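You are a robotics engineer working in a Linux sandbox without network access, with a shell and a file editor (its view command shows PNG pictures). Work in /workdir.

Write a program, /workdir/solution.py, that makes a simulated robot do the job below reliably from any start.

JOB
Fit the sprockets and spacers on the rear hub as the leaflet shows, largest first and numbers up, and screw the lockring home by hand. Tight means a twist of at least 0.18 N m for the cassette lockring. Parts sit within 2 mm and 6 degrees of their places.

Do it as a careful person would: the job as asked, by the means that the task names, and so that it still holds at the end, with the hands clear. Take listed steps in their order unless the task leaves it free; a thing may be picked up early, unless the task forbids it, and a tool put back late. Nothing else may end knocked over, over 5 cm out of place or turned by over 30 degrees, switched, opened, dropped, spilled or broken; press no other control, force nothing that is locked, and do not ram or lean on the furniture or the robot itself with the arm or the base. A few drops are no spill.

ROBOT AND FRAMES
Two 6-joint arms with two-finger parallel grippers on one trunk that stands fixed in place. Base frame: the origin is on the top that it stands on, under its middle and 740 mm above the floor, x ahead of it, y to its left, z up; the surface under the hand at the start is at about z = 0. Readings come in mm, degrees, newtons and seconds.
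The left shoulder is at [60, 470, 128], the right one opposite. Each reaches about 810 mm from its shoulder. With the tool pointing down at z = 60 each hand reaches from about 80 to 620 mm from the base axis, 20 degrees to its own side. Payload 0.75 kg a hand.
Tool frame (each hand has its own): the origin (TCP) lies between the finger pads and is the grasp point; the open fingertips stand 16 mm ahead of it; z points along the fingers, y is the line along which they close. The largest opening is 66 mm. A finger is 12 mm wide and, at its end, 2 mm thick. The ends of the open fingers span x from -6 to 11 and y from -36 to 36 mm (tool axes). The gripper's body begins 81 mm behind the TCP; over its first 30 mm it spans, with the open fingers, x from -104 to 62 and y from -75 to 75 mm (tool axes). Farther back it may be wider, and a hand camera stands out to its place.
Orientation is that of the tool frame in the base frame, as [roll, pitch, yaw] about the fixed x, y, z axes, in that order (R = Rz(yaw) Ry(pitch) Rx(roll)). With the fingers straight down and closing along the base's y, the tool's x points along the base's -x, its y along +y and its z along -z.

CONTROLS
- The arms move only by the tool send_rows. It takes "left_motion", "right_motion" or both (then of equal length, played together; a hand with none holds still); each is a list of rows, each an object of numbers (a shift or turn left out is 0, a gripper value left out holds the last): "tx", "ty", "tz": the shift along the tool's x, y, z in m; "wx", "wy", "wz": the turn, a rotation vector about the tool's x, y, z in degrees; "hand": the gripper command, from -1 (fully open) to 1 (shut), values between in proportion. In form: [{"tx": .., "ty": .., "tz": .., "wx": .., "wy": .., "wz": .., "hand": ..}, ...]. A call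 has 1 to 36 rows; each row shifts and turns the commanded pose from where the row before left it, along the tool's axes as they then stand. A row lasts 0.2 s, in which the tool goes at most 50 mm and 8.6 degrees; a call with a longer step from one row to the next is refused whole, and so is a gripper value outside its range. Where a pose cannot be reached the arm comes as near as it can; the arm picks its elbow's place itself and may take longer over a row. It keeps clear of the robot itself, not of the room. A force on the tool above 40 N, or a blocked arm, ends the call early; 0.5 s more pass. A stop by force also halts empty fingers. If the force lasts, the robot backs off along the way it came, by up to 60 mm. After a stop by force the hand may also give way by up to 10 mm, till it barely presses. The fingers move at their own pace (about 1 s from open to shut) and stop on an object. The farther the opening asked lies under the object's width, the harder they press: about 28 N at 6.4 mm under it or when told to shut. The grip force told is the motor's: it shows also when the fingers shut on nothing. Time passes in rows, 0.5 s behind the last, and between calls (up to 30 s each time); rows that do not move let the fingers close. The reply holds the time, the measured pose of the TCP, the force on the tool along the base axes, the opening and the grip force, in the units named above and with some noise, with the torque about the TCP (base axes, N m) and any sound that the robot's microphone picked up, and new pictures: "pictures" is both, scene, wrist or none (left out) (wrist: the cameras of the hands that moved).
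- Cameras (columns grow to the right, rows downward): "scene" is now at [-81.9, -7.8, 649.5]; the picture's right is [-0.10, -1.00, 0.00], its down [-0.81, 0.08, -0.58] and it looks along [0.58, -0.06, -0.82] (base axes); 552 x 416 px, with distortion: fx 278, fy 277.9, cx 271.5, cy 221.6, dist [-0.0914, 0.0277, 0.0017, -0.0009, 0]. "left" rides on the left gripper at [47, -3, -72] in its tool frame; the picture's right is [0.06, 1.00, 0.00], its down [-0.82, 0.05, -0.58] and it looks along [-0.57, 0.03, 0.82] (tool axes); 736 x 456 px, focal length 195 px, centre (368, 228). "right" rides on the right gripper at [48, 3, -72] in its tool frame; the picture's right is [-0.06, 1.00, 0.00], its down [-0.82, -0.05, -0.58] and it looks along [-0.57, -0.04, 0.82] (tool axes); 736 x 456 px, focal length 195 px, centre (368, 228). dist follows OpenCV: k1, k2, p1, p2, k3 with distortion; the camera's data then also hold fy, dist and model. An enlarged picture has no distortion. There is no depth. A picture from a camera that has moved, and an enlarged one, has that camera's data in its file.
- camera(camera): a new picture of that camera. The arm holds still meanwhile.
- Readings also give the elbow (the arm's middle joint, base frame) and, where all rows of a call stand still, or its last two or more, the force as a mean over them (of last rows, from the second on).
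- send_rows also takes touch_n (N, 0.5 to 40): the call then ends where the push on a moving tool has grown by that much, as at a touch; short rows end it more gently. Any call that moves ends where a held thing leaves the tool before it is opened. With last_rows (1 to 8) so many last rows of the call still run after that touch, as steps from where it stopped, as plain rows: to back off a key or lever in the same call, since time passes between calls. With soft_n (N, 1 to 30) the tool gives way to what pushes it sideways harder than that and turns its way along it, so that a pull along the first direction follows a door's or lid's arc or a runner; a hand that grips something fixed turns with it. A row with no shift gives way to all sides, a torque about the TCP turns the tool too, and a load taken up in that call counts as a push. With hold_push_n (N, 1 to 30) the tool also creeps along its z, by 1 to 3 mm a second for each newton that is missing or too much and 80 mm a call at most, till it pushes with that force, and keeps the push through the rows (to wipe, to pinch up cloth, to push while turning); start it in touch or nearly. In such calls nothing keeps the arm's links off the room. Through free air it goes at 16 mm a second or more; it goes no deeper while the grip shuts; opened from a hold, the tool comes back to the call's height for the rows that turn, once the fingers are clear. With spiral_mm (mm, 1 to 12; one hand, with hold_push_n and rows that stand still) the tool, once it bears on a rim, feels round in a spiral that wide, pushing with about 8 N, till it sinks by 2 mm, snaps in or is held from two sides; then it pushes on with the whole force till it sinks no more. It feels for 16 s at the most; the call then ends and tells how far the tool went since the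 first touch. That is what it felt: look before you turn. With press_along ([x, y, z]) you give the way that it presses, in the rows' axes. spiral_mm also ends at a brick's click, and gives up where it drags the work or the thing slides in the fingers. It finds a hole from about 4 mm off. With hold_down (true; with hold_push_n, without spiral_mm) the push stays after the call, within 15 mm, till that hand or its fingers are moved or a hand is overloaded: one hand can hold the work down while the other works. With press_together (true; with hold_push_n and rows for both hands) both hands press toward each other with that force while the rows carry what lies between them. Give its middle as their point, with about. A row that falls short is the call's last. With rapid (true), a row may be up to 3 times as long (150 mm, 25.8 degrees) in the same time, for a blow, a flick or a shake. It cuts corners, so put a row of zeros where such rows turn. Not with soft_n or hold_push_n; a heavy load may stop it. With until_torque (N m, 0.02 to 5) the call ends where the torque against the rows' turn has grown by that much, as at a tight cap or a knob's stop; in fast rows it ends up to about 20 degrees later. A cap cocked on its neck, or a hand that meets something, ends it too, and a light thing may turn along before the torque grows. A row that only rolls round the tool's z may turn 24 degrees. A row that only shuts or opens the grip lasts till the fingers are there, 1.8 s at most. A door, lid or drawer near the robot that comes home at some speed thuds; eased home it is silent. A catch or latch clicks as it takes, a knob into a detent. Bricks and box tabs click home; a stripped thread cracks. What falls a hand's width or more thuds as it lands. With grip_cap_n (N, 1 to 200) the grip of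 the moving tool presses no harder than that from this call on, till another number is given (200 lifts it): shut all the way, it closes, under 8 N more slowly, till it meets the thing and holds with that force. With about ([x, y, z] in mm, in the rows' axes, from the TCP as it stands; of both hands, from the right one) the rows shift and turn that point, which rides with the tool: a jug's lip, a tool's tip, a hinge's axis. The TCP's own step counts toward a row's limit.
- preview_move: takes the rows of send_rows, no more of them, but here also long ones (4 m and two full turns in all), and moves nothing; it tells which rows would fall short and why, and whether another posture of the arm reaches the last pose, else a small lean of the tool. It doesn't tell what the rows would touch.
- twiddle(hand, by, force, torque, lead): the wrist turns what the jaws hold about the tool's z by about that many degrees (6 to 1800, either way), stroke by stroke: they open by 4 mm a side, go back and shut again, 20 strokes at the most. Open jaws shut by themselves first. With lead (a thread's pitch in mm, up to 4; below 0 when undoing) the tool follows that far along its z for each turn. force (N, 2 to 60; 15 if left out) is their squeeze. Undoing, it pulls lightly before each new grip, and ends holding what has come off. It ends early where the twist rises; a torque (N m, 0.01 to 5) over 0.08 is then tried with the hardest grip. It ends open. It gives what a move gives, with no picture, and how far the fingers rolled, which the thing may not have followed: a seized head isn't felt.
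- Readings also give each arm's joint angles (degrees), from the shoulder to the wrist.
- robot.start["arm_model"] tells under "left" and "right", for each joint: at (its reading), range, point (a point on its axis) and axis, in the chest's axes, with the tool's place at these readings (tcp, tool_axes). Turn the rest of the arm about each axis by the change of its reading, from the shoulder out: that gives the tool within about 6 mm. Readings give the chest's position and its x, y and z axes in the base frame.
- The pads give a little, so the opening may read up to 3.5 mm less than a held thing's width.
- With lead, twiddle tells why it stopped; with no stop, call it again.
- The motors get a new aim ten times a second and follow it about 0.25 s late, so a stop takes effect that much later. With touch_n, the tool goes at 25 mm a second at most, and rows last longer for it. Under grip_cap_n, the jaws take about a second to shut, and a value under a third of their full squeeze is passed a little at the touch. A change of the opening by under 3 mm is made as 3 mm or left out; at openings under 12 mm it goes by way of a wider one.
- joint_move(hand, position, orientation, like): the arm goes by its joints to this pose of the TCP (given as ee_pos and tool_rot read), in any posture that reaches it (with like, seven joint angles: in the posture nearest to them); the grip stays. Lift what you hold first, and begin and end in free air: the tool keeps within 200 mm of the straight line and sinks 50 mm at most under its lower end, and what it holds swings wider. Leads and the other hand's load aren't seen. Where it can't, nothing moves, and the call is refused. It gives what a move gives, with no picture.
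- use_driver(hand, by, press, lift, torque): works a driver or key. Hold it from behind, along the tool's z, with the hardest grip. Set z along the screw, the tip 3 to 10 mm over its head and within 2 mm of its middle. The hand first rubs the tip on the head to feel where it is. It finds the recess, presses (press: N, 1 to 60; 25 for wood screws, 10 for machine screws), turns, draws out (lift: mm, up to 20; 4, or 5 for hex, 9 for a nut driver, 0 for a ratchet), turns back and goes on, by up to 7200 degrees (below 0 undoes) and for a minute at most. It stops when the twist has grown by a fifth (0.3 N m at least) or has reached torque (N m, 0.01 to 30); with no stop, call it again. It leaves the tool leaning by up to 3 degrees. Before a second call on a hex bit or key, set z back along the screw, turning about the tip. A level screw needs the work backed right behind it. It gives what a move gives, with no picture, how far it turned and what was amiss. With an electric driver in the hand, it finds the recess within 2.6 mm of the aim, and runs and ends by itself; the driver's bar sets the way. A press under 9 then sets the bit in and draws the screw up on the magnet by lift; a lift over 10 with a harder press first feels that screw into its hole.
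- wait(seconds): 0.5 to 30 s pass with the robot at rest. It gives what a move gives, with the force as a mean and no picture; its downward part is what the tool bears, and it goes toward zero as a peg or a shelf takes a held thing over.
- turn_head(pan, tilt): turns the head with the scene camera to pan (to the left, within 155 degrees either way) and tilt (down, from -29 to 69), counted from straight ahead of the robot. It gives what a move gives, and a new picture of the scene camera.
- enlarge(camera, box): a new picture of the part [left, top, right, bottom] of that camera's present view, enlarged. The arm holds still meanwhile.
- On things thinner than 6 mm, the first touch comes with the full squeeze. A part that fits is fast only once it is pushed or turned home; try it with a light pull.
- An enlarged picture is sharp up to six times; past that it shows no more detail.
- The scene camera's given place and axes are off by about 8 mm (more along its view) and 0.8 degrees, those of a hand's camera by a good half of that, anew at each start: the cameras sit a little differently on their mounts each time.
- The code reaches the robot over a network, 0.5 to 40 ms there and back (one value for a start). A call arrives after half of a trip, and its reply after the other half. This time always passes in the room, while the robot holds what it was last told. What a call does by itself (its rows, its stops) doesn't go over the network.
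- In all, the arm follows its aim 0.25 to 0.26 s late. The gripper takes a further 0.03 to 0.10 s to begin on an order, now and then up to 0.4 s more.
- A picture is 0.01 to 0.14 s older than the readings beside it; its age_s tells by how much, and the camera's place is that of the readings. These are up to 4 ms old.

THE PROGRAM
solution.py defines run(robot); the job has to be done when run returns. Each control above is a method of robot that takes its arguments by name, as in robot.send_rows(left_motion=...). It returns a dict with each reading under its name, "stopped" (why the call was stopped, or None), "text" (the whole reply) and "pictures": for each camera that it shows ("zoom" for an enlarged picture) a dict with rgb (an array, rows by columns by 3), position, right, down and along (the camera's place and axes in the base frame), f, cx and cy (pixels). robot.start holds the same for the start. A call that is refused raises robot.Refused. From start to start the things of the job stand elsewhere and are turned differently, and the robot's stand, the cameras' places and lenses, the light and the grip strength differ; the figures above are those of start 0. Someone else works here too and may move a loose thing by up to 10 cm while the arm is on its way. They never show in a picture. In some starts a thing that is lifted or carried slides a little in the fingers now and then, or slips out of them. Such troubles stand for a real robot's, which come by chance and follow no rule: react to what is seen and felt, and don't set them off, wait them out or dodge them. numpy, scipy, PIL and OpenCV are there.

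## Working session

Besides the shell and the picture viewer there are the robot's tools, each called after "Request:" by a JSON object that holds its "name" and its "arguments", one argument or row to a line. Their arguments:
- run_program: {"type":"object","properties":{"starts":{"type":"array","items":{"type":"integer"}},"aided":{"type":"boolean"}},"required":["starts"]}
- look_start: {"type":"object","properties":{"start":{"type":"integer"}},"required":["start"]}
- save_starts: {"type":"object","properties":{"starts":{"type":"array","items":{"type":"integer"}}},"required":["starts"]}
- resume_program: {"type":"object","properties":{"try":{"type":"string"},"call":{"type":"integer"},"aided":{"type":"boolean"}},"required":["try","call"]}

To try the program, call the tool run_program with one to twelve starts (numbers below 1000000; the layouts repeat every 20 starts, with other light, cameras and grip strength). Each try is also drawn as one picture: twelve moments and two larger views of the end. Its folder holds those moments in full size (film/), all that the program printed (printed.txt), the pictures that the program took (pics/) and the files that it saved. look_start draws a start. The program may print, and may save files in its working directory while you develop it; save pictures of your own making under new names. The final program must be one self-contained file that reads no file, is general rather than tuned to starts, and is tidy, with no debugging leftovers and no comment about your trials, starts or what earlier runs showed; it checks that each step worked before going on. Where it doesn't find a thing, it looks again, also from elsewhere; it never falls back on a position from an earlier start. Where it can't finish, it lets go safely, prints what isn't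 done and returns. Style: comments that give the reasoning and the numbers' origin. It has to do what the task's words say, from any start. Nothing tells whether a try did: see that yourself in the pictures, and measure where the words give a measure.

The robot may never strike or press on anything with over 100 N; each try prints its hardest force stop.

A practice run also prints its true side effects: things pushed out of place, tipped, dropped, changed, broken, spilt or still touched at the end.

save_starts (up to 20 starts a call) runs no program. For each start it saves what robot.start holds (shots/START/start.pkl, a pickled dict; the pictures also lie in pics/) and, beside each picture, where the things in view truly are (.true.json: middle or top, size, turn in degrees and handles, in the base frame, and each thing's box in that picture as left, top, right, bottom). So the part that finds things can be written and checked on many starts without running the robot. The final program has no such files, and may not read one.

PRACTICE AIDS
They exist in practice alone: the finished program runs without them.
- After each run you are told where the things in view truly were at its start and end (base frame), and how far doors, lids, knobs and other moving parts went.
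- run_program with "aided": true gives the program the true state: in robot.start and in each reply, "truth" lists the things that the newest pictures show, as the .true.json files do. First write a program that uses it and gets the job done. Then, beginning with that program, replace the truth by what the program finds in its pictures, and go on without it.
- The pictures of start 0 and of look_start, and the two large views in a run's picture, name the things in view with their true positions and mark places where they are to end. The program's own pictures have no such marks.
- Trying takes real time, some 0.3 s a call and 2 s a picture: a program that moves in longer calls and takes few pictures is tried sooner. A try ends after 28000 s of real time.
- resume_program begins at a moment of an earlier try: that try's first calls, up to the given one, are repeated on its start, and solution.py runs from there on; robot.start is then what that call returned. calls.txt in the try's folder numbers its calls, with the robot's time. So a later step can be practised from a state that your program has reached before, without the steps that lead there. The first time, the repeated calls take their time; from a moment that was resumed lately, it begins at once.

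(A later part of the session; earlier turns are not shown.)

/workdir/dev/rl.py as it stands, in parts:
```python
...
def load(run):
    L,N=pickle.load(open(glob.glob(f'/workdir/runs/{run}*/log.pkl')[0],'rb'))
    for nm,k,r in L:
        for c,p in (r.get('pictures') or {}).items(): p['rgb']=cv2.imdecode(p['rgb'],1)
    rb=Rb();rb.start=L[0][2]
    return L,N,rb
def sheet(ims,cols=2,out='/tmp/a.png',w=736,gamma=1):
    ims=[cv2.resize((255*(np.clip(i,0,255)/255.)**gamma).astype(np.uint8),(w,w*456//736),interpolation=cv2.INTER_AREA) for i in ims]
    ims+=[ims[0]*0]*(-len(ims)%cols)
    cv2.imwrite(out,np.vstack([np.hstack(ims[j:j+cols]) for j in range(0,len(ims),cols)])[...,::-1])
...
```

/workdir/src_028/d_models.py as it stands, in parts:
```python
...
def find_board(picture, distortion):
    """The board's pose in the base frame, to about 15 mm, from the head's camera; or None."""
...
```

Request:
{"name": "run_program", "arguments": {
  "starts": [26,30,31,32],
  "aided": true
}}

```text
start 26: the program ran to its end; ended at 416 s after 276 calls; force stops 0; side effects: none; picture: runs/034_start26/film.png
truly, at the start (base frame, mm): sprocket cluster middle [385.0, 245.0, 54.0], turned -90.0 degrees; spacer ring middle [260.0, 295.0, 50.0], turned -90.0 degrees; seventeen-tooth sprocket middle [400.0, -145.0, 49.0], turned -90.0 degrees; spacer ring middle [260.0, 227.0, 50.0], turned -90.0 degrees; fifteen-tooth sprocket middle [275.0, -45.0, 49.0], turned -90.0 degrees; spacer ring middle [260.0, 159.0, 50.0], turned -90.0 degrees; thirteen-tooth sprocket middle [395.0, -40.0, 49.0], turned -90.0 degrees; collared sprocket middle [275.0, -140.0, 51.0], turned -90.0 degrees; cassette lockring middle [258.0, 70.0, 37.0], turned -90.0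 degrees; rear hub middle [370.0, 70.0, 92.0], turned -90.0 degrees; cassette work board middle [340.0, 70.0, 26.0], turned -90.0 degrees; cassette leaflet middle [639.0, 178.0, 133.0], turned -91.0 degrees
truly, at the end (base frame, mm): sprocket cluster middle [385.0, 245.0, 54.0], turned -90.0 degrees; spacer ring middle [260.0, 295.0, 50.0], turned -90.0 degrees; seventeen-tooth sprocket middle [376.0, -155.0, 46.0], turned -137.0 degrees; spacer ring middle [260.0, 227.0, 50.0], turned -90.0 degrees; fifteen-tooth sprocket middle [275.0, -45.0, 49.0], turned -90.0 degrees; spacer ring middle [260.0, 159.0, 50.0], turned -90.0 degrees; thirteen-tooth sprocket middle [395.0, -40.0, 49.0], turned -90.0 degrees; collared sprocket middle [275.0, -140.0, 51.0], turned -90.0 degrees; cassette lockring middle [258.0, 70.0, 37.0], turned -90.0 degrees; rear hub middle [370.0, 70.0, 92.0], turned -90.0 degrees; cassette work board middle [340.0, 70.0, 26.0], turned -90.0 degrees; spares tin middle [660.0, -415.0, 28.0], turned -96.0 degrees; cassette leaflet middle [639.0, 178.0, 133.0], turned -91.0 degrees
276 TROUBLE lost

start 30: the program ran to its end; ended at 190 s after 121 calls; force stops 0; side effects: none; picture: runs/034_start30/film.png
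truly, at the start (base frame, mm): sprocket cluster middle [285.0, 195.0, 54.0], turned -90.0 degrees; spacer ring middle [160.0, 245.0, 50.0], turned -90.0 degrees; seventeen-tooth sprocket middle [300.0, -195.0, 49.0], turned -90.0 degrees; spacer ring middle [160.0, 177.0, 50.0], turned -90.0 degrees; fifteen-tooth sprocket middle [175.0, -95.0, 49.0], turned -90.0 degrees; spacer ring middle [160.0, 109.0, 50.0], turned -90.0 degrees; thirteen-tooth sprocket middle [295.0, -90.0, 49.0], turned -90.0 degrees; collared sprocket middle [175.0, -190.0, 51.0], turned -90.0 degrees; cassette lockring middle [158.0, 20.0, 37.0], turned -90.0 degrees; rear hub middle [270.0, 20.0, 92.0], turned -90.0 degrees; cassette work board middle [240.0, 20.0, 26.0], turned -90.0 degrees; cassette leaflet middle [530.0, -65.0, 133.0], turned -80.0 degrees
truly, at the end (base frame, mm): sprocket cluster middle [285.0, 195.0, 54.0], turned -90.0 degrees; spacer ring middle [160.0, 245.0, 50.0], turned -90.0 degrees; seventeen-tooth sprocket middle [302.0, -194.0, 51.0], turned -89.0 degrees; spacer ring middle [160.0, 177.0, 50.0], turned -90.0 degrees; fifteen-tooth sprocket middle [175.0, -95.0, 49.0], turned -90.0 degrees; spacer ring middle [160.0, 109.0, 50.0], turned -90.0 degrees; thirteen-tooth sprocket middle [295.0, -90.0, 49.0], turned -90.0 degrees; collared sprocket middle [175.0, -190.0, 51.0], turned -90.0 degrees; cassette lockring middle [158.0, 20.0, 37.0], turned -90.0 degrees; rear hub middle [270.0, 20.0, 92.0], turned -90.0 degrees; cassette work board middle [240.0, 20.0, 26.0], turned -90.0 degrees; cassette leaflet middle [530.0, -65.0, 133.0], turned -80.0 degrees; spares tin middle [560.0, -465.0, 28.0], turned -96.0 degrees; abrasives box middle [560.0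, 505.0, 35.0], turned -86.0 degrees
121 TROUBLE lost

start 31: the program ran to its end; ended at 320 s after 211 calls; force stops 0; side effects: none; picture: runs/034_start31/film.png
truly, at the start (base frame, mm): sprocket cluster middle [285.0, 245.0, 54.0], turned -90.0 degrees; spacer ring middle [160.0, 295.0, 50.0], turned -90.0 degrees; seventeen-tooth sprocket middle [300.0, -145.0, 49.0], turned -90.0 degrees; spacer ring middle [160.0, 227.0, 50.0], turned -90.0 degrees; fifteen-tooth sprocket middle [175.0, -45.0, 49.0], turned -90.0 degrees; spacer ring middle [160.0, 159.0, 50.0], turned -90.0 degrees; thirteen-tooth sprocket middle [295.0, -40.0, 49.0], turned -90.0 degrees; collared sprocket middle [175.0, -140.0, 51.0], turned -90.0 degrees; cassette lockring middle [158.0, 70.0, 37.0], turned -90.0 degrees; rear hub middle [270.0, 70.0, 92.0], turned -90.0 degrees; cassette work board middle [240.0, 70.0, 26.0], turned -90.0 degrees; cassette leaflet middle [535.0, 35.0, 133.0], turned -85.0 degrees; spares tin middle [560.0, -415.0, 28.0], turned -96.0 degrees
truly, at the end (base frame, mm): sprocket cluster middle [285.0, 245.0, 54.0], turned -90.0 degrees; spacer ring middle [160.0, 295.0, 50.0], turned -90.0 degrees; seventeen-tooth sprocket middle [322.0, -228.0, 17.0], turned -102.0 degrees; spacer ring middle [160.0, 227.0, 50.0], turned -90.0 degrees; fifteen-tooth sprocket middle [175.0, -45.0, 49.0], turned -90.0 degrees; spacer ring middle [160.0, 159.0, 50.0], turned -90.0 degrees; thirteen-tooth sprocket middle [295.0, -40.0, 49.0], turned -90.0 degrees; collared sprocket middle [175.0, -140.0, 51.0], turned -90.0 degrees; cassette lockring middle [158.0, 70.0, 37.0], turned -90.0 degrees; rear hub middle [270.0, 70.0,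 92.0], turned -90.0 degrees; cassette work board middle [240.0, 70.0, 26.0], turned -90.0 degrees; cassette leaflet middle [535.0, 35.0, 133.0], turned -85.0 degrees; spares tin middle [560.0, -415.0, 28.0], turned -96.0 degrees; abrasives box middle [560.0, 555.0, 35.0], turned -86.0 degrees
211 TROUBLE lost

start 32: the program ran to its end; ended at 537 s after 368 calls; force stops 0; side effects: cs is still touched; picture: runs/034_start32/film.png
truly, at the start (base frame, mm): sprocket cluster middle [335.0, 245.0, 54.0], turned -90.0 degrees; spacer ring middle [210.0, 295.0, 50.0], turned -90.0 degrees; seventeen-tooth sprocket middle [350.0, -145.0, 49.0], turned -90.0 degrees; spacer ring middle [210.0, 227.0, 50.0], turned -90.0 degrees; fifteen-tooth sprocket middle [225.0, -45.0, 49.0], turned -90.0 degrees; spacer ring middle [210.0, 159.0, 50.0], turned -90.0 degrees; thirteen-tooth sprocket middle [345.0, -40.0, 49.0], turned -90.0 degrees; collared sprocket middle [225.0, -140.0, 51.0], turned -90.0 degrees; cassette lockring middle [208.0, 70.0, 37.0], turned -90.0 degrees; rear hub middle [320.0, 70.0, 92.0], turned -90.0 degrees; cassette work board middle [290.0, 70.0, 26.0], turned -90.0 degrees; cassette leaflet middle [582.0, 173.0, 133.0], turned -85.0 degrees
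truly, at the end (base frame, mm): sprocket cluster middle [335.0, 245.0, 54.0], turned -90.0 degrees; spacer ring middle [210.0, 295.0, 50.0], turned -90.0 degrees; seventeen-tooth sprocket middle [348.0, -142.0, 83.0], turned -89.0 degrees; spacer ring middle [210.0, 227.0, 50.0], turned -90.0 degrees; fifteen-tooth sprocket middle [225.0, -45.0, 49.0], turned -90.0 degrees; spacer ring middle [210.0, 159.0, 50.0], turned -90.0 degrees; thirteen-tooth sprocket middle [345.0, -40.0, 49.0], turned -90.0 degrees; collared sprocket middle [225.0, -140.0, 51.0], turned -90.0 degrees; cassette lockring middle [208.0, 70.0, 37.0], turned -90.0 degrees; rear hub middle [320.0, 70.0, 92.0], turned -90.0 degrees; cassette work board middle [290.0, 70.0, 26.0], turned -90.0 degrees; cassette leaflet middle [582.0, 173.0, 133.0], turned -85.0 degrees; spares tin middle [610.0, -415.0, 28.0], turned -96.0 degrees
368 TROUBLE lost
```

```bash
cd /workdir && for d in runs/034*; do echo $d; grep -h "RES\|TROUBLE" $d/lines.txt | sed 's/  */ /g' | cut -c1-230; done
```

```text
runs/034_start26
 32 RES -0.5 -1.0 [11.88 0.02 -0.54] [ 5.77 -0.3 -1.17] [ 6.72 -0.09 0.54] F 8 op 62.9 56.0 lift 1.6 tilt 1.0 [-7.19 -3.43 -4.14 | 5.3 -8.3 -8.1] pad [16.39 2.95 1.57]
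 50 RES -0.5 -4.0 [12.48 0.37 -1.59] [ 3.78 -1.08 -0.69] [ 3.57 -0.9 -0.25] F 10 op 64.8 64.8 lift 1.1 tilt 0.2 [-0.01 0.01 -0.05 | 0.1 -0.3 0.0] pad [ 5.23 -0.27 -0.21]
 72 RES -3.5 -2.5 [11.15 -0.02 -3.85] [ 3.86 -1.3 -3.38] [ 3.26 -1.23 -2.93] F 12 op 65.4 65.4 lift 2.1 tilt 2.9 [-0.05 -0.01 0.03 | 0.0 0.2 -0.0] pad [ 4.98 -0.73 -3.7 ]
 94 RES -0.5 -2.5 [11.98 -0.61 -1.22] [ 3.99 -1.44 -0.68] [ 3.73 -1.33 -0.37] F 9 op 65.0 65.0 lift 1.1 tilt 0.3 [-0.02 -0.00 0.01 | 0.1 -0.1 0.0] pad [ 5.09 -0.37 -0.42]
114 RES -2.0 -4.0 [12.4 0.89 -2.67] [ 4.15 -1.04 -0.98] [ 3.57 -0.69 -0.65] F 9 op 64.8 64.8 lift 1.4 tilt 0.2 [-0.03 0.01 -0.00 | 0.0 0.0 -0.0] pad [ 5.45 -0.35 -0.65]
137 RES -3.5 -1.0 [12.17 -0.14 -2.91] [ 3.47 -0.63 -4.88] [ 3.42 -0.54 -4.49] F 9 op 65.0 65.0 lift 1.5 tilt 0.8 [0.01 -0.00 0.01 | -0.1 -0.0 0.0] pad [ 5.41 -0.15 -4.46]
161 RES -2.0 -1.0 [12.47 -0.89 -2.32] [ 5.18 -0.35 -1.56] [ 5.23 -0.16 -1.29] F 7 op 64.6 64.6 lift 1.1 tilt 0.2 [-0.00 0.00 -0.04 | -0.1 -0.0 0.0] pad [ 7.13 -0.09 -1.25]
182 RES -3.5 -4.0 [11.78 -0.8 -3.14] [ 3.66 -1.31 -1.87] [ 3.36 -1.23 -1.62] F 10 op 65.2 65.2 lift 1.6 tilt 1.4 [0.00 -0.00 -0.01 | 0.0 -0.1 -0.0] pad [ 4.98 -0.53 -1.87]
202 RES -3.5 -4.0 [12.36 0.46 -3.93] [ 3.74 -0.26 -3.22] [ 3.7 -0.24 -2.9 ] F 11 op 65.2 65.2 lift 1.5 tilt 1.2 [-0.02 0.00 -0.00 | -0.1 -0.0 -0.0] pad [ 5.45 0.28 -3.28]
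227 RES -3.5 -1.0 [13.36 0.22 -2.56] [ 5.38 -0.79 -3.58] [ 5.24 -0.91 -3.14] F 8 op 65.0 65.0 lift 1.5 tilt 0.4 [-0.03 -0.01 -0.01 | 0.0 -0.0 -0.0] pad [ 6.95 0.2 -3.21]
247 RES -0.5 -4.0 [12.56 0.32 -1.39] [ 2.43 -1.41 -0.06] [ 2.09 -1.18 0.22] F 10 op 65.2 65.2 lift 1.6 tilt 0.9 [-0.00 0.01 -0.03 | 0.0 -0.1 -0.0] pad [ 3.78 -0.31 -0.02]
270 RES -0.5 -2.5 [10.88 -0.58 -1.32] [ 4.77 -0.86 0.4 ] [ 5.27 -0.33 0.91] op 63.3 the right arm was stopped: stopped in row 4 (right hand): the held thing left th
276 TROUBLE lost
runs/034_start30
 31 RES -0.5 -4.0 [11.98 0.22 -1.09] [2.27 0.12 2.66] [2.08 0.23 2.86] F 9 op 65.3 65.3 lift 1.4 tilt 0.1 [-0.07 -0.03 -0.03 | 0.1 -0.1 -0.0] pad [ 3.81 -0.15 2.5 ]
 51 RES -2.0 -1.0 [11.96 0.79 -1.53] [5.15 0.42 0.08] [4.89 0.28 0.41] F 6 op 65.0 65.0 lift 1.5 tilt 0.4 [0.01 0.01 0.00 | 0.1 0.1 -0.0] pad [ 6.31 -0.32 -0.15]
 71 RES -3.5 -1.0 [13.04 0.41 -4.17] [ 5.16 0.26 -2.26] [ 5.07 0.1 -1.85] F 5 op 64.4 64.4 lift 1.5 tilt 0.7 [-0.01 0.02 -0.04 | 0.1 0.0 -0.0] pad [ 6.73 -0.24 -2.42]
 91 RES -0.5 -2.5 [12.25 -0.21 0.23] [4.72 0.18 0.6 ] [4.53 0.05 0.85] F 6 op 65.0 65.0 lift 1.2 tilt 0.5 [0.00 -0.00 -0.02 | -0.0 0.0 0.0] pad [ 6.03 -0.23 0.62]
113 RES -3.5 -4.0 [11.55 -0.07 -4.3 ] [ 5.24 0.36 -1.26] [ 5.06 -0.11 -0.98] F 6 op 64.7 64.7 lift 1.4 tilt 0.2 [-0.02 -0.02 0.02 | 0.1 0.1 0.0] pad [ 6.43 -0.11 -1.3 ]
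121 TROUBLE lost
runs/034_start31
 30 RES -3.5 -1.0 [12.54 0.72 -3.15] [ 4.6 0.33 -0.28] [ 4.46 0.31 -0.08] F 9 op 65.1 65.1 lift 0.4 tilt 1.3 [-0.02 -0.02 -0.08 | 0.2 -0.4 -0.0] pad [4.46 0.25 0.82]
 51 RES -2.0 -1.0 [12.39 1.27 -1.62] [ 4.93 1.03 -0.6 ] [ 4.67 0.99 -0.47] F 8 op 64.7 64.7 lift -0.0 tilt 0.9 [-0.03 -0.00 -0.01 | 0.1 -0.1 -0.0] pad [4.95 0.38 0.68]
 75 RES -2.0 -1.0 [11.86 -0.36 -2.55] [ 5.92 0.06 -0.95] [ 5.87 0.54 -0.43] F 7 op 64.7 64.7 lift 0.7 tilt 2.0 [-0.09 -0.05 -0.06 | 0.1 -0.0 -0.1] pad [6.21 0.02 0.17]
 95 RES -2.0 -4.0 [12.21 1.06 -1.06] [3.04 0.35 1.19] [2.89 0.49 1.68] F 10 op 65.5 65.5 lift 0.9 tilt 2.3 [-0.04 -0.03 -0.00 | 0.0 -0.2 -0.0] pad [3.06 0.41 1.87]
117 RES -2.0 -2.5 [11.69 0.32 -3.14] [4.63 1.01 0.02] [4.28 1. 0.38] F 5 op 64.7 64.7 lift 0.0 tilt 0.3 [-0.02 -0.04 -0.02 | 0.1 -0.0 0.0] pad [4.63 0.51 1.21]
139 RES -0.5 -1.0 [11.02 0.1 0.38] [ 5.83 -0.52 1.85] [5.72 0. 2.44] F 5 op 63.6 62.4 lift 0.4 tilt 0.8 [-1.52 -1.19 -1.44 | 3.0 -4.2 0.2] pad [8.13 1.32 3.97]
159 RES -3.5 -2.5 [11.44 0.31 -4.01] [ 5.45 0.17 -1.07] [ 5.15 0.5 -0.64] F 7 op 64.7 64.7 lift 0.3 tilt 1.4 [-0.02 -0.00 -0.04 | 0.1 -0.1 -0.0] pad [5.5 0.33 0.26]
184 RES -0.5 -1.0 [11.22 0.36 -1. ] [ 4.09 -0.23 0.9 ] [ 3.82 -0.01 1. ] F 6 op 64.7 64.7 lift 0.1 tilt 0.8 [-0.07 -0.03 -0.06 | -0.0 -0.2 -0.0] pad [ 4.49 -0.26 2.24]
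205 RES -0.5 -4.0 [10.81 0.78 -1.27] [4.16 1.8 2.73] [5.02 1.82 4.06] op 63.6 the right arm was stopped: stopped in row 3 (right hand): the held thing left th
211 TROUBLE lost
runs/034_start32
 31 RES -2.0 -4.0 [11.1 -0.9 -2.35] [ 4.16 -0.57 -0.77] [ 3.97 -0.61 -0.68] F 9 op 65.2 65.0 lift 1.5 tilt 0.7 [-0.00 -0.01 -0.01 | -0.0 -0.0 -0.0] pad [ 5.98 -0.19 -0.91]
 55 RES -2.0 -4.0 [11.66 -1.08 -2.43] [ 3.55 -1.51 0.3 ] [ 2.92 -0.86 1.11] F 11 op 65.2 65.2 lift 2.5 tilt 3.3 [-0.02 -0.02 -0.01 | 0.0 -0.0 0.0] pad [ 5.23 -0.39 -0.37]
 80 RES -0.5 -4.0 [12.85 -0.47 -1.55] [3.03 0.33 1.38] [2.82 0.02 1.48] F 7 op 64.8 64.8 lift 1.1 tilt 0.4 [-0.04 -0.01 0.03 | 0.3 0.1 -0.0] pad [4.75 0.5 1.4 ]
102 RES -0.5 -1.0 [10.18 -2.18 -1.03] [5.52 1.03 1.7 ] [5.05 0.35 2.01] F 6 op 63.5 63.5 lift 1.2 tilt 0.7 [-0.11 -0.04 -0.17 | 0.1 -0.5 0.1] pad [7.26 0.16 1.93]
122 RES -2.0 -1.0 [12.74 -0.2 -1.65] [ 5.27 -1.55 -1.96] [ 4.74 -1.34 -1.86] F 6 op 64.8 64.8 lift 1.3 tilt 0.4 [0.05 0.02 0.02 | 0.1 0.1 -0.1] pad [ 6.84 -0.33 -2.12]
145 RES -2.0 -2.5 [11.11 -0.03 -2.72] [ 4.44 -1.29 -1.22] [ 4.18 -1.22 -1.05] F 8 op 65.0 65.0 lift 1.3 tilt 0.6 [-0.02 -0.01 -0.03 | 0.0 -0.2 0.0] pad [ 6.35 -0.63 -1.24]
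165 RES -3.5 -4.0 [11.81 0.25 -4.51] [ 3.63 -1.55 -2.76] [ 3.46 -1.34 -2.45] F 9 op 65.0 65.2 lift 2.8 tilt 4.3 [-0.04 0.01 0.01 | 0.1 -0.1 -0.0] pad [ 5.69 -0.62 -3.95]
189 RES -3.5 -1.0 [11.36 0.87 -2.85] [ 4.47 -0.8 -5.07] [ 4.48 -1.07 -4.89] F 6 op 64.8 64.8 lift 1.6 tilt 0.5 [0.00 -0.01 -0.08 | -0.3 -0.1 0.0] pad [ 6.37 -0.92 -5.36]
209 RES -0.5 -4.0 [12.6 0.44 -0.45] [ 3.91 -1.23 0.5 ] [ 3.71 -1.27 0.6 ] F 8 op 65.0 65.0 lift 1.4 tilt 0.9 [-0.00 0.01 0.00 | 0.1 -0.0 0.0] pad [ 5.6 -0.8 0.32]
231 RES -0.5 -1.0 [11.56 -0.8 -1.87] [ 5.11 -1.82 -1.07] [ 4.4 -0.43 -0.51] F 9 op 65.0 65.0 lift 2.5 tilt 2.5 [-0.00 0.02 -0.00 | 0.0 -0.0 0.0] pad [ 6.8 -0.18 -1.67]
253 RES -0.5 -2.5 [11.72 -0.56 -1.14] [ 3.83 -1.45 -0.59] [ 3.61 -1.27 -0.4 ] F 8 op 65.0 65.0 lift 1.5 tilt 1.0 [-0.00 -0.02 -0.01 | 0.1 0.1 -0.0] pad [ 5.99 -0.69 -0.95]
273 RES -3.5 -2.5 [11.5 0.16 -4.09] [ 3.19 -0.69 -2.51] [ 3.08 -0.77 -2.33] F 8 op 65.0 65.0 lift 2.0 tilt 2.1 [0.01 0.01 -0.03 | -0.1 0.0 0.0] pad [ 5.54 -0.34 -3.07]
293 RES -3.5 -2.5 [11.65 -0.67 -2.88] [ 3.53 -1.87 -2.19] [ 3.37 -1.6 -1.93] F 9 op 65.0 65.0 lift 2.2 tilt 2.4 [-0.01 -0.00 -0.00 | 0.0 -0.1 0.0] pad [ 5.33 -0.34 -2.6 ]
314 RES -2.0 -2.5 [11.73 1.3 -1.34] [ 4.33 -1.63 -1.95] [ 4.15 -1.36 -1.76] F 10 op 65.0 65.0 lift 1.6 tilt 1.1 [-0.00 -0.01 -0.02 | -0.0 0.1 0.0] pad [ 6.29 -0.82 -2.1 ]
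336 RES -0.5 -2.5 [12.18 -0.74 0.14] [ 4.72 -0.8 -0.66] [ 4.46 -0.81 -0.46] F 5 op 64.8 64.8 lift 1.3 tilt 0.4 [-0.01 -0.01 -0.04 | 0.0 0.1 0.0] pad [ 6.94 -0.41 -0.97]
358 RES -3.5 -1.0 [12.55 0.26 -2.51] [ 4.36 -1.64 -4.63] [ 4.19 -1.37 -4.44] F 7 op 64.8 64.8 lift 1.2 tilt 0.4 [-0.01 -0.03 -0.02 | 0.0 0.1 -0.0] pad [ 6.2 -0.29 -4.53]
368 TROUBLE lost
```

```bash
cd /workdir && tail -n 5 runs/034_start30/lines.txt | cut -c1-200; tail -n 5 runs/034_start32/lines.txt | cut -c1-200; cat > /tmp/q.py <<'E'
exec(open('/workdir/dev/rl.py').read())
for run in ('034_start30','034_start32'):
    L,N,rb=load(run)
    for j in range(len(L)-12,len(L)):
        r=L[j][2]; print(j,L[j][0],r.get('right_ee_pos'),r.get('right_force'),r.get('right_opening'),[ (t['centre'],t['tilt']) for t in r.get('truth') or [] if 'seventeen' in t['name']])
E
python3 /tmp/q.py
```

```text
110  held     [58.27 -215.79 49.41 | 0.1 -0.1 1.0] sh 0.84 moved [-0.93 -1.59  1.41  0.12 -0.11  0.66] 64.7
113  held     [59.42 -215.21 59.27 | 0.8 -0.4 1.1] sh 0.88 moved [-0.21 -0.02  0.19  0.05  0.1   0.01] 64.7
113 RES -3.5 -4.0 [11.55 -0.07 -4.3 ] [ 5.24  0.36 -1.26] [ 5.06 -0.11 -0.98] F 6 op 64.7 64.7 lift 1.4 tilt 0.2 [-0.02 -0.02 0.02 | 0.1 0.1 0.0] pad [ 6.43 -0.11 -1.3 ]
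121  located  [61.76 -214.09 48.31 | -0.0 0.1 0.1] sh 0.40
121 TROUBLE lost
355  held     [58.88 -216.72 49.22 | 0.4 -0.0 1.0] sh 0.86 moved [-0.74 -1.67  1.22  0.39 -0.04  0.84] 64.8
358  held     [59.30 -217.08 56.37 | 0.5 0.1 1.2] sh 0.89 moved [ 0.41  0.04  0.11  0.04  0.01 -0.01] 64.8
358 RES -3.5 -1.0 [12.55  0.26 -2.51] [ 4.36 -1.64 -4.63] [ 4.19 -1.37 -4.44] F 7 op 64.8 64.8 lift 1.2 tilt 0.4 [-0.01 -0.03 -0.02 | 0.0 0.1 -0.0] pad [ 6.2  -0.29 -4.53]
368  located  [61.91 -217.08 48.03 | 0.0 0.0 3.0] sh 0.08
368 TROUBLE lost
110 enlarge None None None [([298.0, -195.0, 49.0], 0)]
111 send_rows [310.7, -184.2, 58.7] [0.3, 0.0, -5.4] 64.7 [([299.0, -195.0, 58.0], 1)]
112 wait [311.1, -184.0, 59.6] [1.0, 0.0, -4.1] 64.7 [([300.0, -195.0, 59.0], 1)]
113 enlarge None None None [([300.0, -195.0, 59.0], 1)]
114 send_rows [311.5, -183.8, 56.1] [-2.7, -4.9, 1.2] 64.7 [([300.0, -195.0, 56.0], 1)]
115 send_rows [313.5, -182.6, 50.7] [-1.6, -4.2, 2.3] 65.0 [([302.0, -193.0, 51.0], 6)]
116 send_rows [313.6, -183.1, 50.8] [-0.8, -0.6, -3.1] 65.0 [([302.0, -194.0, 51.0], 6)]
117 send_rows [313.5, -183.0, 50.8] [-0.6, -1.2, -2.5] 66.0 [([302.0, -194.0, 50.0], 5)]
118 send_rows [322.3, -179.6, 51.5] [-0.9, -2.9, 1.9] 66.0 [([302.0, -194.0, 51.0], 7)]
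119 send_rows [323.3, -178.9, 76.1] [0.5, 1.2, -4.4] 66.0 [([302.0, -194.0, 51.0], 7)]
120 send_rows [311.0, -184.0, 80.9] [3.9, 4.9, -2.1] 66.0 [([302.0, -194.0, 51.0], 7)]
121 enlarge None None None [([302.0, -194.0, 51.0], 7)]
357 wait [357.1, -138.4, 53.9] [1.5, -0.2, -4.0] 64.8 [([349.0, -146.0, 56.0], 0)]
358 enlarge None None None [([349.0, -146.0, 56.0], 0)]
359 send_rows [357.8, -137.7, 53.1] [-2.3, -4.4, -0.4] 64.8 [([350.0, -146.0, 55.0], 0)]
360 send_rows [358.1, -137.2, 53.3] [-3.0, -3.9, 0.9] 64.8 [([350.0, -145.0, 56.0], 0)]
361 send_rows [358.5, -136.2, 53.7] [-3.7, -4.7, 0.2] 64.8 [([351.0, -144.0, 56.0], 0)]
362 send_rows [359.9, -135.9, 48.0] [-3.1, -5.3, 3.9] 64.8 [([352.0, -143.0, 51.0], 6)]
363 send_rows [359.6, -136.0, 47.9] [-0.8, -1.6, -2.8] 64.8 [([351.0, -144.0, 51.0], 6)]
364 send_rows [360.7, -136.6, 49.0] [-0.6, -1.2, -1.8] 65.9 [([353.0, -144.0, 51.0], 6)]
365 send_rows [368.3, -133.4, 50.6] [-3.8, -4.9, -0.2] 65.9 [([360.0, -141.0, 53.0], 6)]
366 send_rows [369.3, -134.5, 73.9] [0.2, 0.2, -5.5] 65.9 [([360.0, -142.0, 76.0], 6)]
367 send_rows [356.4, -134.1, 81.0] [3.7, 5.7, -1.4] 65.9 [([348.0, -142.0, 83.0], 6)]
368 enlarge None None None [([348.0, -142.0, 83.0], 6)]
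```

```bash
cd /workdir && cat > /tmp/q.py <<'E'
exec(open('/workdir/dev/rl.py').read())
L,N,rb=load('033_start35')
ims=[p['rgb'] for nm,k,r in L[:32] if nm=='camera' for p in r['pictures'].values()]
print(len(ims))
sheet([ims[i] for i in (1,4,5,8,11,12)],cols=2,w=736,gamma=.8)
print([ (t['name'],t.get('size'),t.get('centre')) for t in L[0][2]['truth']])
print(L[0][2]['truth'][0])
E
python3 /tmp/q.py; tail -n 8 runs/033_start35/lines.txt | cut -c1-200; ls runs/033_start35; tail -n 5 runs/033_start35/calls.txt | cut -c1-200
```

```text
14
[('sprocket cluster', [115.0, 115.0, 12.0], [385.0, 195.0, 54.0]), ('spacer ring', [42.0, 42.0, 3.0], [260.0, 245.0, 50.0]), ('seventeen-tooth sprocket', [71.0, 71.0, 2.0], [400.0, -195.0, 49.0]), ('spacer ring', [42.0, 42.0, 3.0], [260.0, 177.0, 50.0]), ('fifteen-tooth sprocket', [63.0, 63.0, 2.0], [275.0, -95.0, 49.0]), ('spacer ring', [42.0, 42.0, 3.0], [260.0, 109.0, 50.0]), ('thirteen-tooth sprocket', [55.0, 55.0, 2.0], [395.0, -90.0, 49.0]), ('collared sprocket', [47.0, 47.0, 5.0], [275.0, -190.0, 51.0]), ('cassette lockring', [39.0, 39.0, 14.0], [258.0, 20.0, 37.0]), ('rear hub', [100.0, 80.0, 123.0], [370.0, 20.0, 92.0]), ('cassette work board', [540.0, 260.0, 52.0], [340.0, 20.0, 26.0]), ('cassette leaflet', [420.0, 193.0, 265.0], [658.0, -58.0, 133.0])]
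{'name': 'sprocket cluster', 'centre': [385.0, 195.0, 54.0], 'size': [115.0, 115.0, 12.0], 'yaw': -90.0, 'tilt': 0, 'foot_top_z': [48.0, 60.0]}
174  SEATED   [30.37 0.90 142.04 | 0.1 -0.0 0.1] sh 0.63 142
176 == spacer headings -8 -18 preferred -18
179  located  [-79.57 224.93 48.12 | -0.0 0.1 -0.0] sh 0.83
183  held     [-79.42 224.29 47.93 | -1.0 0.8 -0.1] sh 0.82 moved [ 0.14 -0.64 -0.07 -1.04  0.78 -0.05] 40.3
183    grip: lifted -0.1 tilt 1.3 depth -0.3 [ 0.34  0.68 -0.12]
186  held     [-80.71 224.69 177.96 | -0.7 -0.9 0.1] sh 0.77 moved [-0.1  -0.13  0.41  1.11 -1.45  0.01] 40.3
187 TROUBLE the left arm was stopped: stopped in row 10 (left hand): the held thing left the tool; the commanded pose is now the measured one
187 TROUBLE the left arm was stopped: stopped in row 10 (left hand): the held thing left the tool; the commanded pose is now the measured one
calls.txt
film
film.png
lines.txt
log.pkl
pics
printed.txt
solution.py
183 309.0 s enlarge
184 310.8 s send_rows
185 312.9 s send_rows
186 313.0 s enlarge
187 315.9 s send_rows
```

View /tmp/a.png

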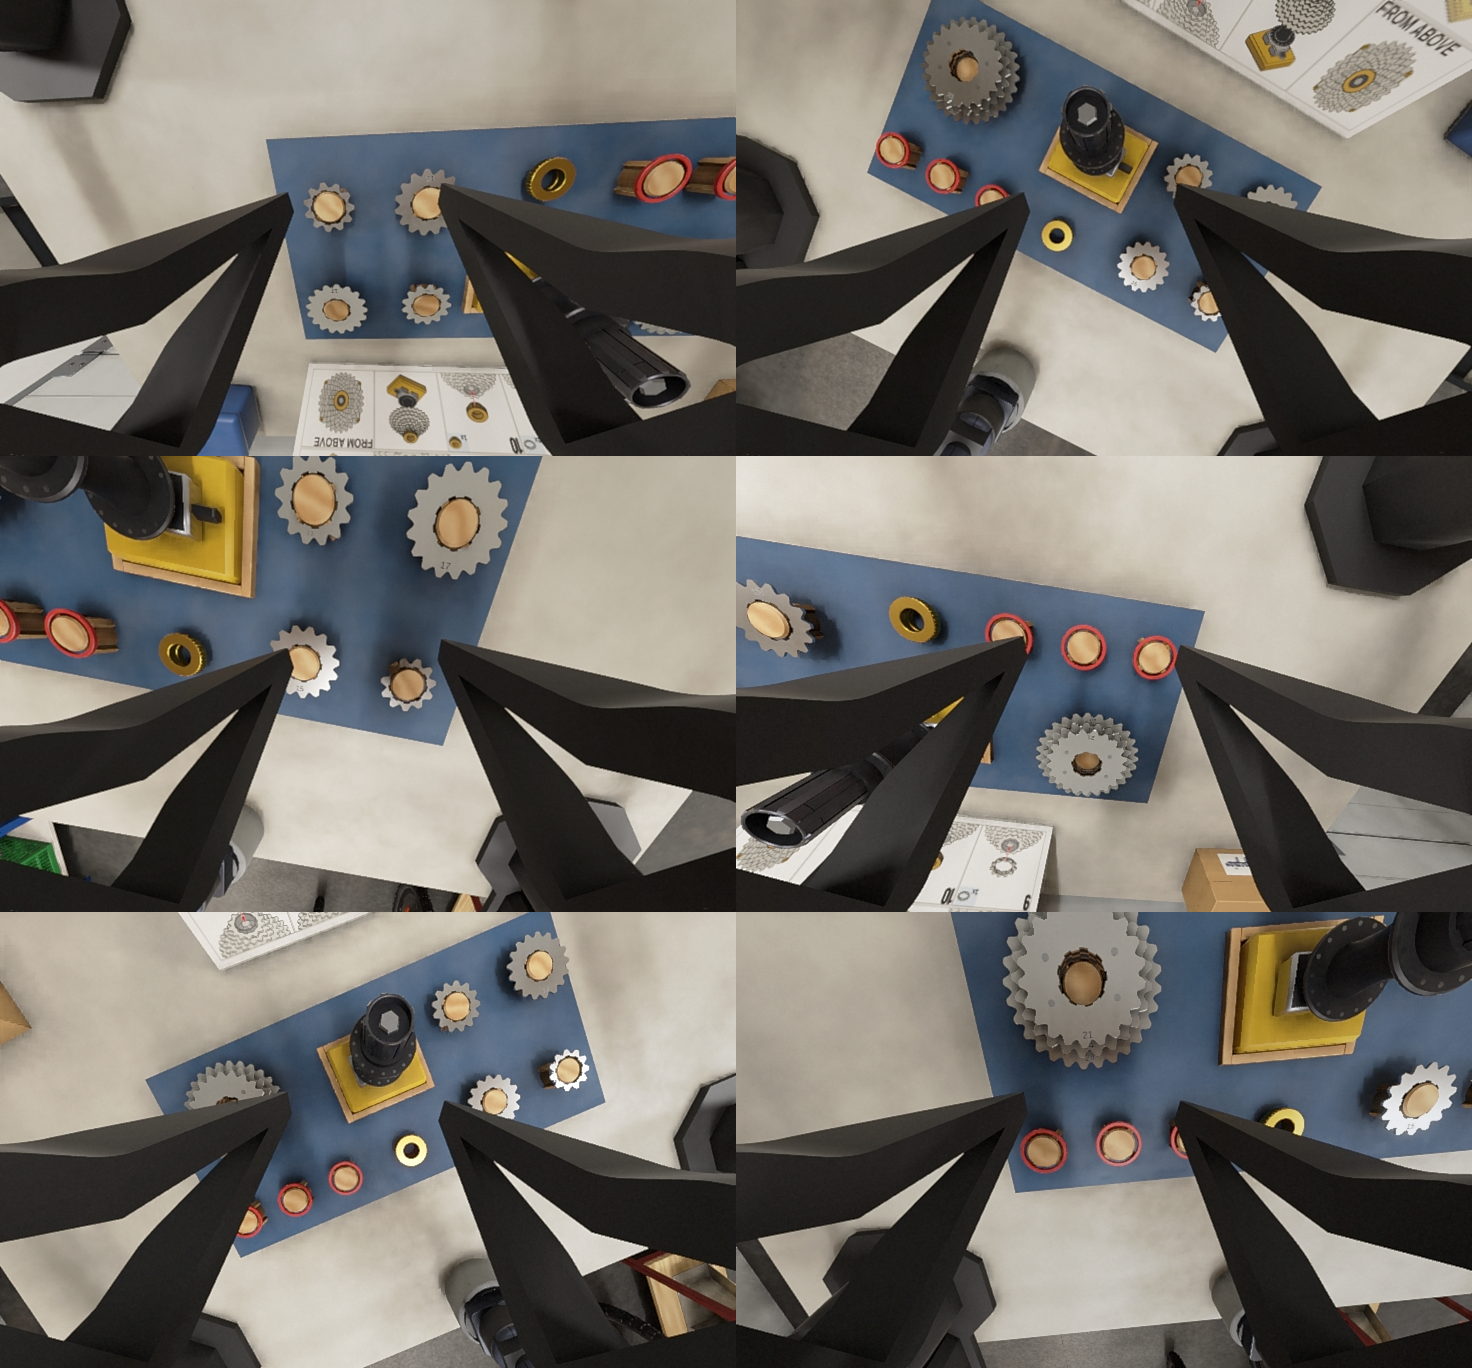

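```bash
cd /workdir && cat runs/033*/lines.txt runs/028*/lines.txt | grep SEATED | sed 's/.*SEATED *//; s/[][|]//g' | awk '{printf "%s:%+.1f/%s  ", $9, $3-$9, $8} END{print ""}' | tr -s ' ' '\n' | sort | tr '\n' ' '; echo; cat runs/033*/lines.txt | grep -E " (ring|located) " | sed 's/.*\(ring\|located\).*sh /\1 /' | sort | uniq -c | awk '{printf "%s%s(%s) ", substr($2,1,1),$3,$1}'; echo; grep -h calibrated runs/03[34]*/lines.txt; grep -A60 "== lock" runs/033_start21/lines.txt | cut -c1-170 | head -50; cat > /tmp/q.py <<'E'
exec(open('/workdir/dev/rl.py').read())
for s in range(20):
    st=pickle.load(open(f'/workdir/shots/{s}/start.pkl','rb')); p=st['pictures']['scene']
    print('%.2f'%find_board(p,p['dist'])[0],end=' ')
print(st['arm_model']['left']['range'])
E
python3 /tmp/q.py
```

```text
122:+0.0/0.80 122:+0.1/0.84 122:+0.2/0.85 122:+0.3/0.81 122:+0.7/0.83 122:+0.8/0.82 122:+0.8/0.96 122:+1.6/0.76 122:+1.6/0.78 122:-0.0/0.80 122:-0.1/0.75 134:+0.2/0.86 134:+0.2/0.88 134:+0.2/0.90 134:+0.4/0.99 134:-0.3/0.94 134:-0.4/0.96 134:-0.4/1.00 134:-0.5/0.94 134:-0.5/1.00 134:-0.6/0.89 134:-0.6/0.90 137:+0.1/0.54 137:+0.2/0.53 137:+0.6/0.56 137:+0.6/0.60 137:+0.7/0.63 137:-0.2/0.57 139:+0.1/0.99 139:+0.2/1.00 139:-0.4/0.99 139:-0.6/1.00 139:-0.6/1.00 139:-0.6/1.00 142:+0.0/0.63 142:+0.0/0.71 142:+0.3/0.70 142:+0.4/0.68 142:-0.1/0.68 142:-0.7/0.53 144:+0.1/1.00 144:-0.1/0.99 144:-0.6/0.99 144:-0.6/0.99 144:-0.7/0.99 147:+0.2/0.74 147:-0.0/0.69 147:-0.0/0.73 147:-0.4/0.73 147:-1.0/0.52 149:+0.7/0.88 149:-0.2/0.73 149:-0.4/0.77 149:-0.7/0.71 149:-1.2/0.71 
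l0.58(1) l0.70(1) l0.74(1) l0.76(1) l0.78(2) l0.79(3) l0.80(2) l0.81(1) l0.83(3) l0.85(2) l0.86(2) l0.87(1) l0.88(3) l0.90(3) l0.91(3) l0.92(1) l0.93(3) l0.94(3) l0.95(1) l0.96(2) l0.97(4) l0.98(3) l0.99(1) r0.14(1) r0.47(1) r0.49(1) r0.50(2) r0.51(1) r0.55(1) r0.56(1) r0.61(1) r0.67(2) r0.68(1) r0.69(1) r0.70(2) r0.71(2) r0.76(1) r0.77(2) r0.78(2) r0.79(1) r0.80(1) r0.81(1) r0.83(1) r0.84(1) r0.85(1) r0.87(1) 
 16 right calibrated [0.99 2.21 1.94 2.1  3.98 1.92 3.46]
 31 left calibrated [1.31 2.11 1.35 2.14 3.41 3.59 2.72]
 16 right calibrated [1.74 0.87 1.12 1.29 0.69 1.35 1.44]
 31 left calibrated [1.62 1.36 1.36 1.42 2.43 1.35 0.71]
 16 right calibrated [1.15 0.75 1.52 0.75 1.11 1.34 2.7 ]
 31 left calibrated [2.1  2.12 1.65 2.24 3.27 3.11 1.22]
 16 right calibrated [2.24 1.93 1.86 3.05 2.37 2.43 2.46]
 31 left calibrated [1.82 2.06 1.04 1.11 1.11 0.79 1.07]
 16 right calibrated [1.56 1.93 1.27 1.85 2.6  2.32 1.32]
 31 left calibrated [0.94 1.43 0.99 1.49 2.38 1.63 1.28]
 16 right calibrated [1.47 1.52 0.93 1.88 1.96 1.84 0.65]
 31 left calibrated [1.29 1.46 1.47 1.11 1.78 1.87 3.39]
 16 right calibrated [2.83 2.65 3.93 3.82 5.31 6.09 5.88]
 31 left calibrated [1.25 1.02 0.7  1.25 1.54 1.57 1.43]
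 16 right calibrated [1.19 0.78 0.85 1.1  0.81 0.76 0.94]
 31 left calibrated [0.83 0.41 2.02 0.53 0.96 0.94 1.2 ]
 16 right calibrated [3.58 1.82 3.86 4.35 2.57 5.01 4.75]
 16 right calibrated [1.61 1.78 0.69 1.02 1.54 1.25 0.54]
 16 right calibrated [2.43 2.81 3.65 4.25 5.59 6.3  5.77]
 16 right calibrated [1.29 1.45 2.16 1.62 2.13 2.43 1.72]
259 == lock
262  located  [-81.43 -0.08 29.99 | -0.2 -0.1 -0.0] sh 0.83
272  held     [-80.98 1.33 154.89 | 1.1 0.4 2.3] sh 0.84 moved [ 0.43 -2.    0.71  0.45 -0.35  2.11] 37.7
274  held     [30.61 -0.88 160.03 | -0.2 0.5 0.2] sh 0.90 moved [ 0.15  0.39 -0.25 -0.27  0.44 -0.  ] 37.7
279   down   [0.10 -0.26 -1.11 | -0.6 -0.2 0.1] [-1.4  2.7 -1.3] [0.06, -0.17, -0.02] 37.7 [65.91 76.35] None None []
280   turned [-1.68 -1.31 -1.78 | 0.4 -2.3 -160.0] [-1.7 -1.1  1. ] [0.18, 0.06, 0.03] 37.7 [ 66.42 -83.39] None None []
285  ring     [30.83 -0.95 151.35 | 0.1 -0.3 -0.0] sh 0.81
288   grip   [-0.64 -0.39 -1.65 | 0.0 0.0 0.0] [-1.6  2.4 -0.2] [-0.05, -0.15, -0.01] 37.4 [64.97 76.7 ] None None []
288     tips [ 30.56  -0.94 161.58]
289   turned [-0.98 -0.43 -2.36 | -0.5 0.5 -159.5] [-1.   0.7  3. ] [0.12, 0.17, 0.06] 37.4 [ 64.62 -82.79] None None []
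294  ring     [30.92 -0.98 150.78 | 0.1 -0.1 0.0] sh 0.83
298   grip   [-0.56 -0.42 -2.22 | 0.0 0.0 0.0] [ 4.9 -7.3  0.2] [0.16, 0.11, -0.01] 37.7 [65.36 76.73] None None []
298     tips [ 31.48  -0.47 162.13]
299   turned [-1.62 -0.02 -2.60 | 0.6 -0.5 -159.4] [-0.9  0.9 -2.5] [-0.1, -0.05, 0.02] 37.7 [ 65.63 -82.53] None None []
304  ring     [30.58 -0.15 150.33 | 0.0 -0.2 -0.0] sh 0.87
308   grip   [-0.89 0.41 -2.67 | 0.0 0.0 0.0] [-4.1  5.9  0.1] [-0.48, -0.3, -0.01] 37.7 [65.25 76.62] None None []
308     tips [ 30.55   0.14 159.95]
309   turned [-1.62 0.82 -3.18 | -0.4 1.1 -159.3] [-1.2  1.2  0.1] [-0.26, -0.19, 0.0] 37.7 [ 65.27 -82.57] None None []
314  ring     [30.45 0.36 149.82 | 0.1 -0.3 -0.0] sh 0.79
318   grip   [-1.02 0.92 -3.18 | 0.0 0.0 0.0] [ 1.8 -4.4 -0.2] [0.24, 0.13, -0.06] 37.4 [65.23 76.83] None None []
318     tips [ 30.68  -0.52 162.88]
319   turned [-0.82 -0.95 -3.27 | -0.3 -0.8 -159.5] [0.1 1.5 0.3] [-0.09, -0.05, 0.04] 37.4 [ 65.36 -82.64] None None []
324  ring     [31.27 0.41 148.01 | 1.4 0.2 -0.0] sh 0.56
328   grip   [-0.20 0.97 -4.99 | 0.0 0.0 0.0] [ 3.8 -7.2  2.7] [0.43, 0.14, 0.01] 37.7 [66.02 76.44] None None []
328     tips [ 31.16   0.07 158.38]
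329   turned [-2.67 -0.29 -5.39 | -0.5 -0.8 -159.5] [ 3.6 -6.7  0.8] [0.23, 0.24, 0.06] 37.7 [ 66.64 -82.84] None None []
334  ring     [30.34 0.43 148.64 | 0.2 -0.9 0.0] sh 0.70
338   grip   [-1.13 0.99 -4.36 | 0.0 0.0 0.0] [ 1.5 -2.6  5.5] [0.06, 0.21, 0.06] 37.7 [66.09 76.74] None None []
338     tips [ 30.12   0.54 157.67]
339   turned [-2.52 0.47 -5.25 | -0.9 0.3 -159.7] [-0.7  2.3  0.2] [-0.06, 0.07, 0.04] 37.7 [ 66.13 -82.84] None None []
344  ring     [30.15 0.71 147.67 | 1.3 0.5 -0.0] sh 0.47
348   grip   [-1.32 1.28 -5.33 | 0.0 0.0 0.0] [ 6.6 -9.3 -0.2] [0.2, 0.18, -0.04] 37.4 [66.97 76.75] None None []
348     tips [ 30.33   0.6  155.44]
349   turned [-1.92 0.51 -5.64 | 0.3 -0.3 -158.6] [ 4.1 -6.3 -0.5] [-0.06, 0.02, 0.14] 37.7 [ 67.06 -81.71] None None []
354  ring     [30.65 0.68 147.07 | 0.7 -0.9 -0.0] sh 0.55
357   grip   [-0.82 1.25 -5.93 | 0.0 0.0 0.0] [-4.2  6.2 -0.3] [-0.14, -0.22, 0.0] 37.7 [66.48 76.7 ] None None []
357     tips [ 30.19   0.59 158.05]
358   turned [-0.75 1.12 -6.02 | 0.1 0.1 -8.2] [ 3.  -5.3  5.5] [0.19, 0.25, -0.24] 37.7 [66.27 68.48] stopped in row 3 (left hand):  None []
359   tight  [-0.79 1.09 -5.91 | 0.0 0.2 -9.0] [-2.1  2.3 -0.2] [-0.24, -0.01, 0.25] 37.7 [66.23 67.64] None None []
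360   tight  [-0.80 0.96 -6.01 | 0.0 0.2 -12.7] [ 0.4 -0.6 -0.9] [-0.11, 0.09, 0.27] 37.7 [66.21 63.94] None None []
361   tight  [-0.76 0.93 -6.02 | 0.0 0.1 -16.5] [-0.6 -0.2  0.1] [-0.05, 0.1, 0.34] 37.7 [66.27 60.17] None None []
362   tight  [-0.87 0.90 -6.02 | 0.0 0.1 -20.3] [-0.2 -1.4 -0.4] [-0.12, 0.05, 0.42] 37.7 [66.29 56.38] None None []
367  ring     [30.61 0.87 146.74 | 1.1 -0.4 -0.0] sh 0.51
369 DONE
0.70 0.82 0.82 0.67 0.84 0.87 0.76 0.73 0.80 0.78 0.85 0.80 0.64 0.80 0.83 0.78 0.73 0.90 0.84 0.81 [[-175.0, 175.0], [-104.0, 70.0], [0.0, 0.0], [2.0, 178.0], [-175.0, 175.0], [-105.0, 126.0], [-175.0, 175.0]]
```

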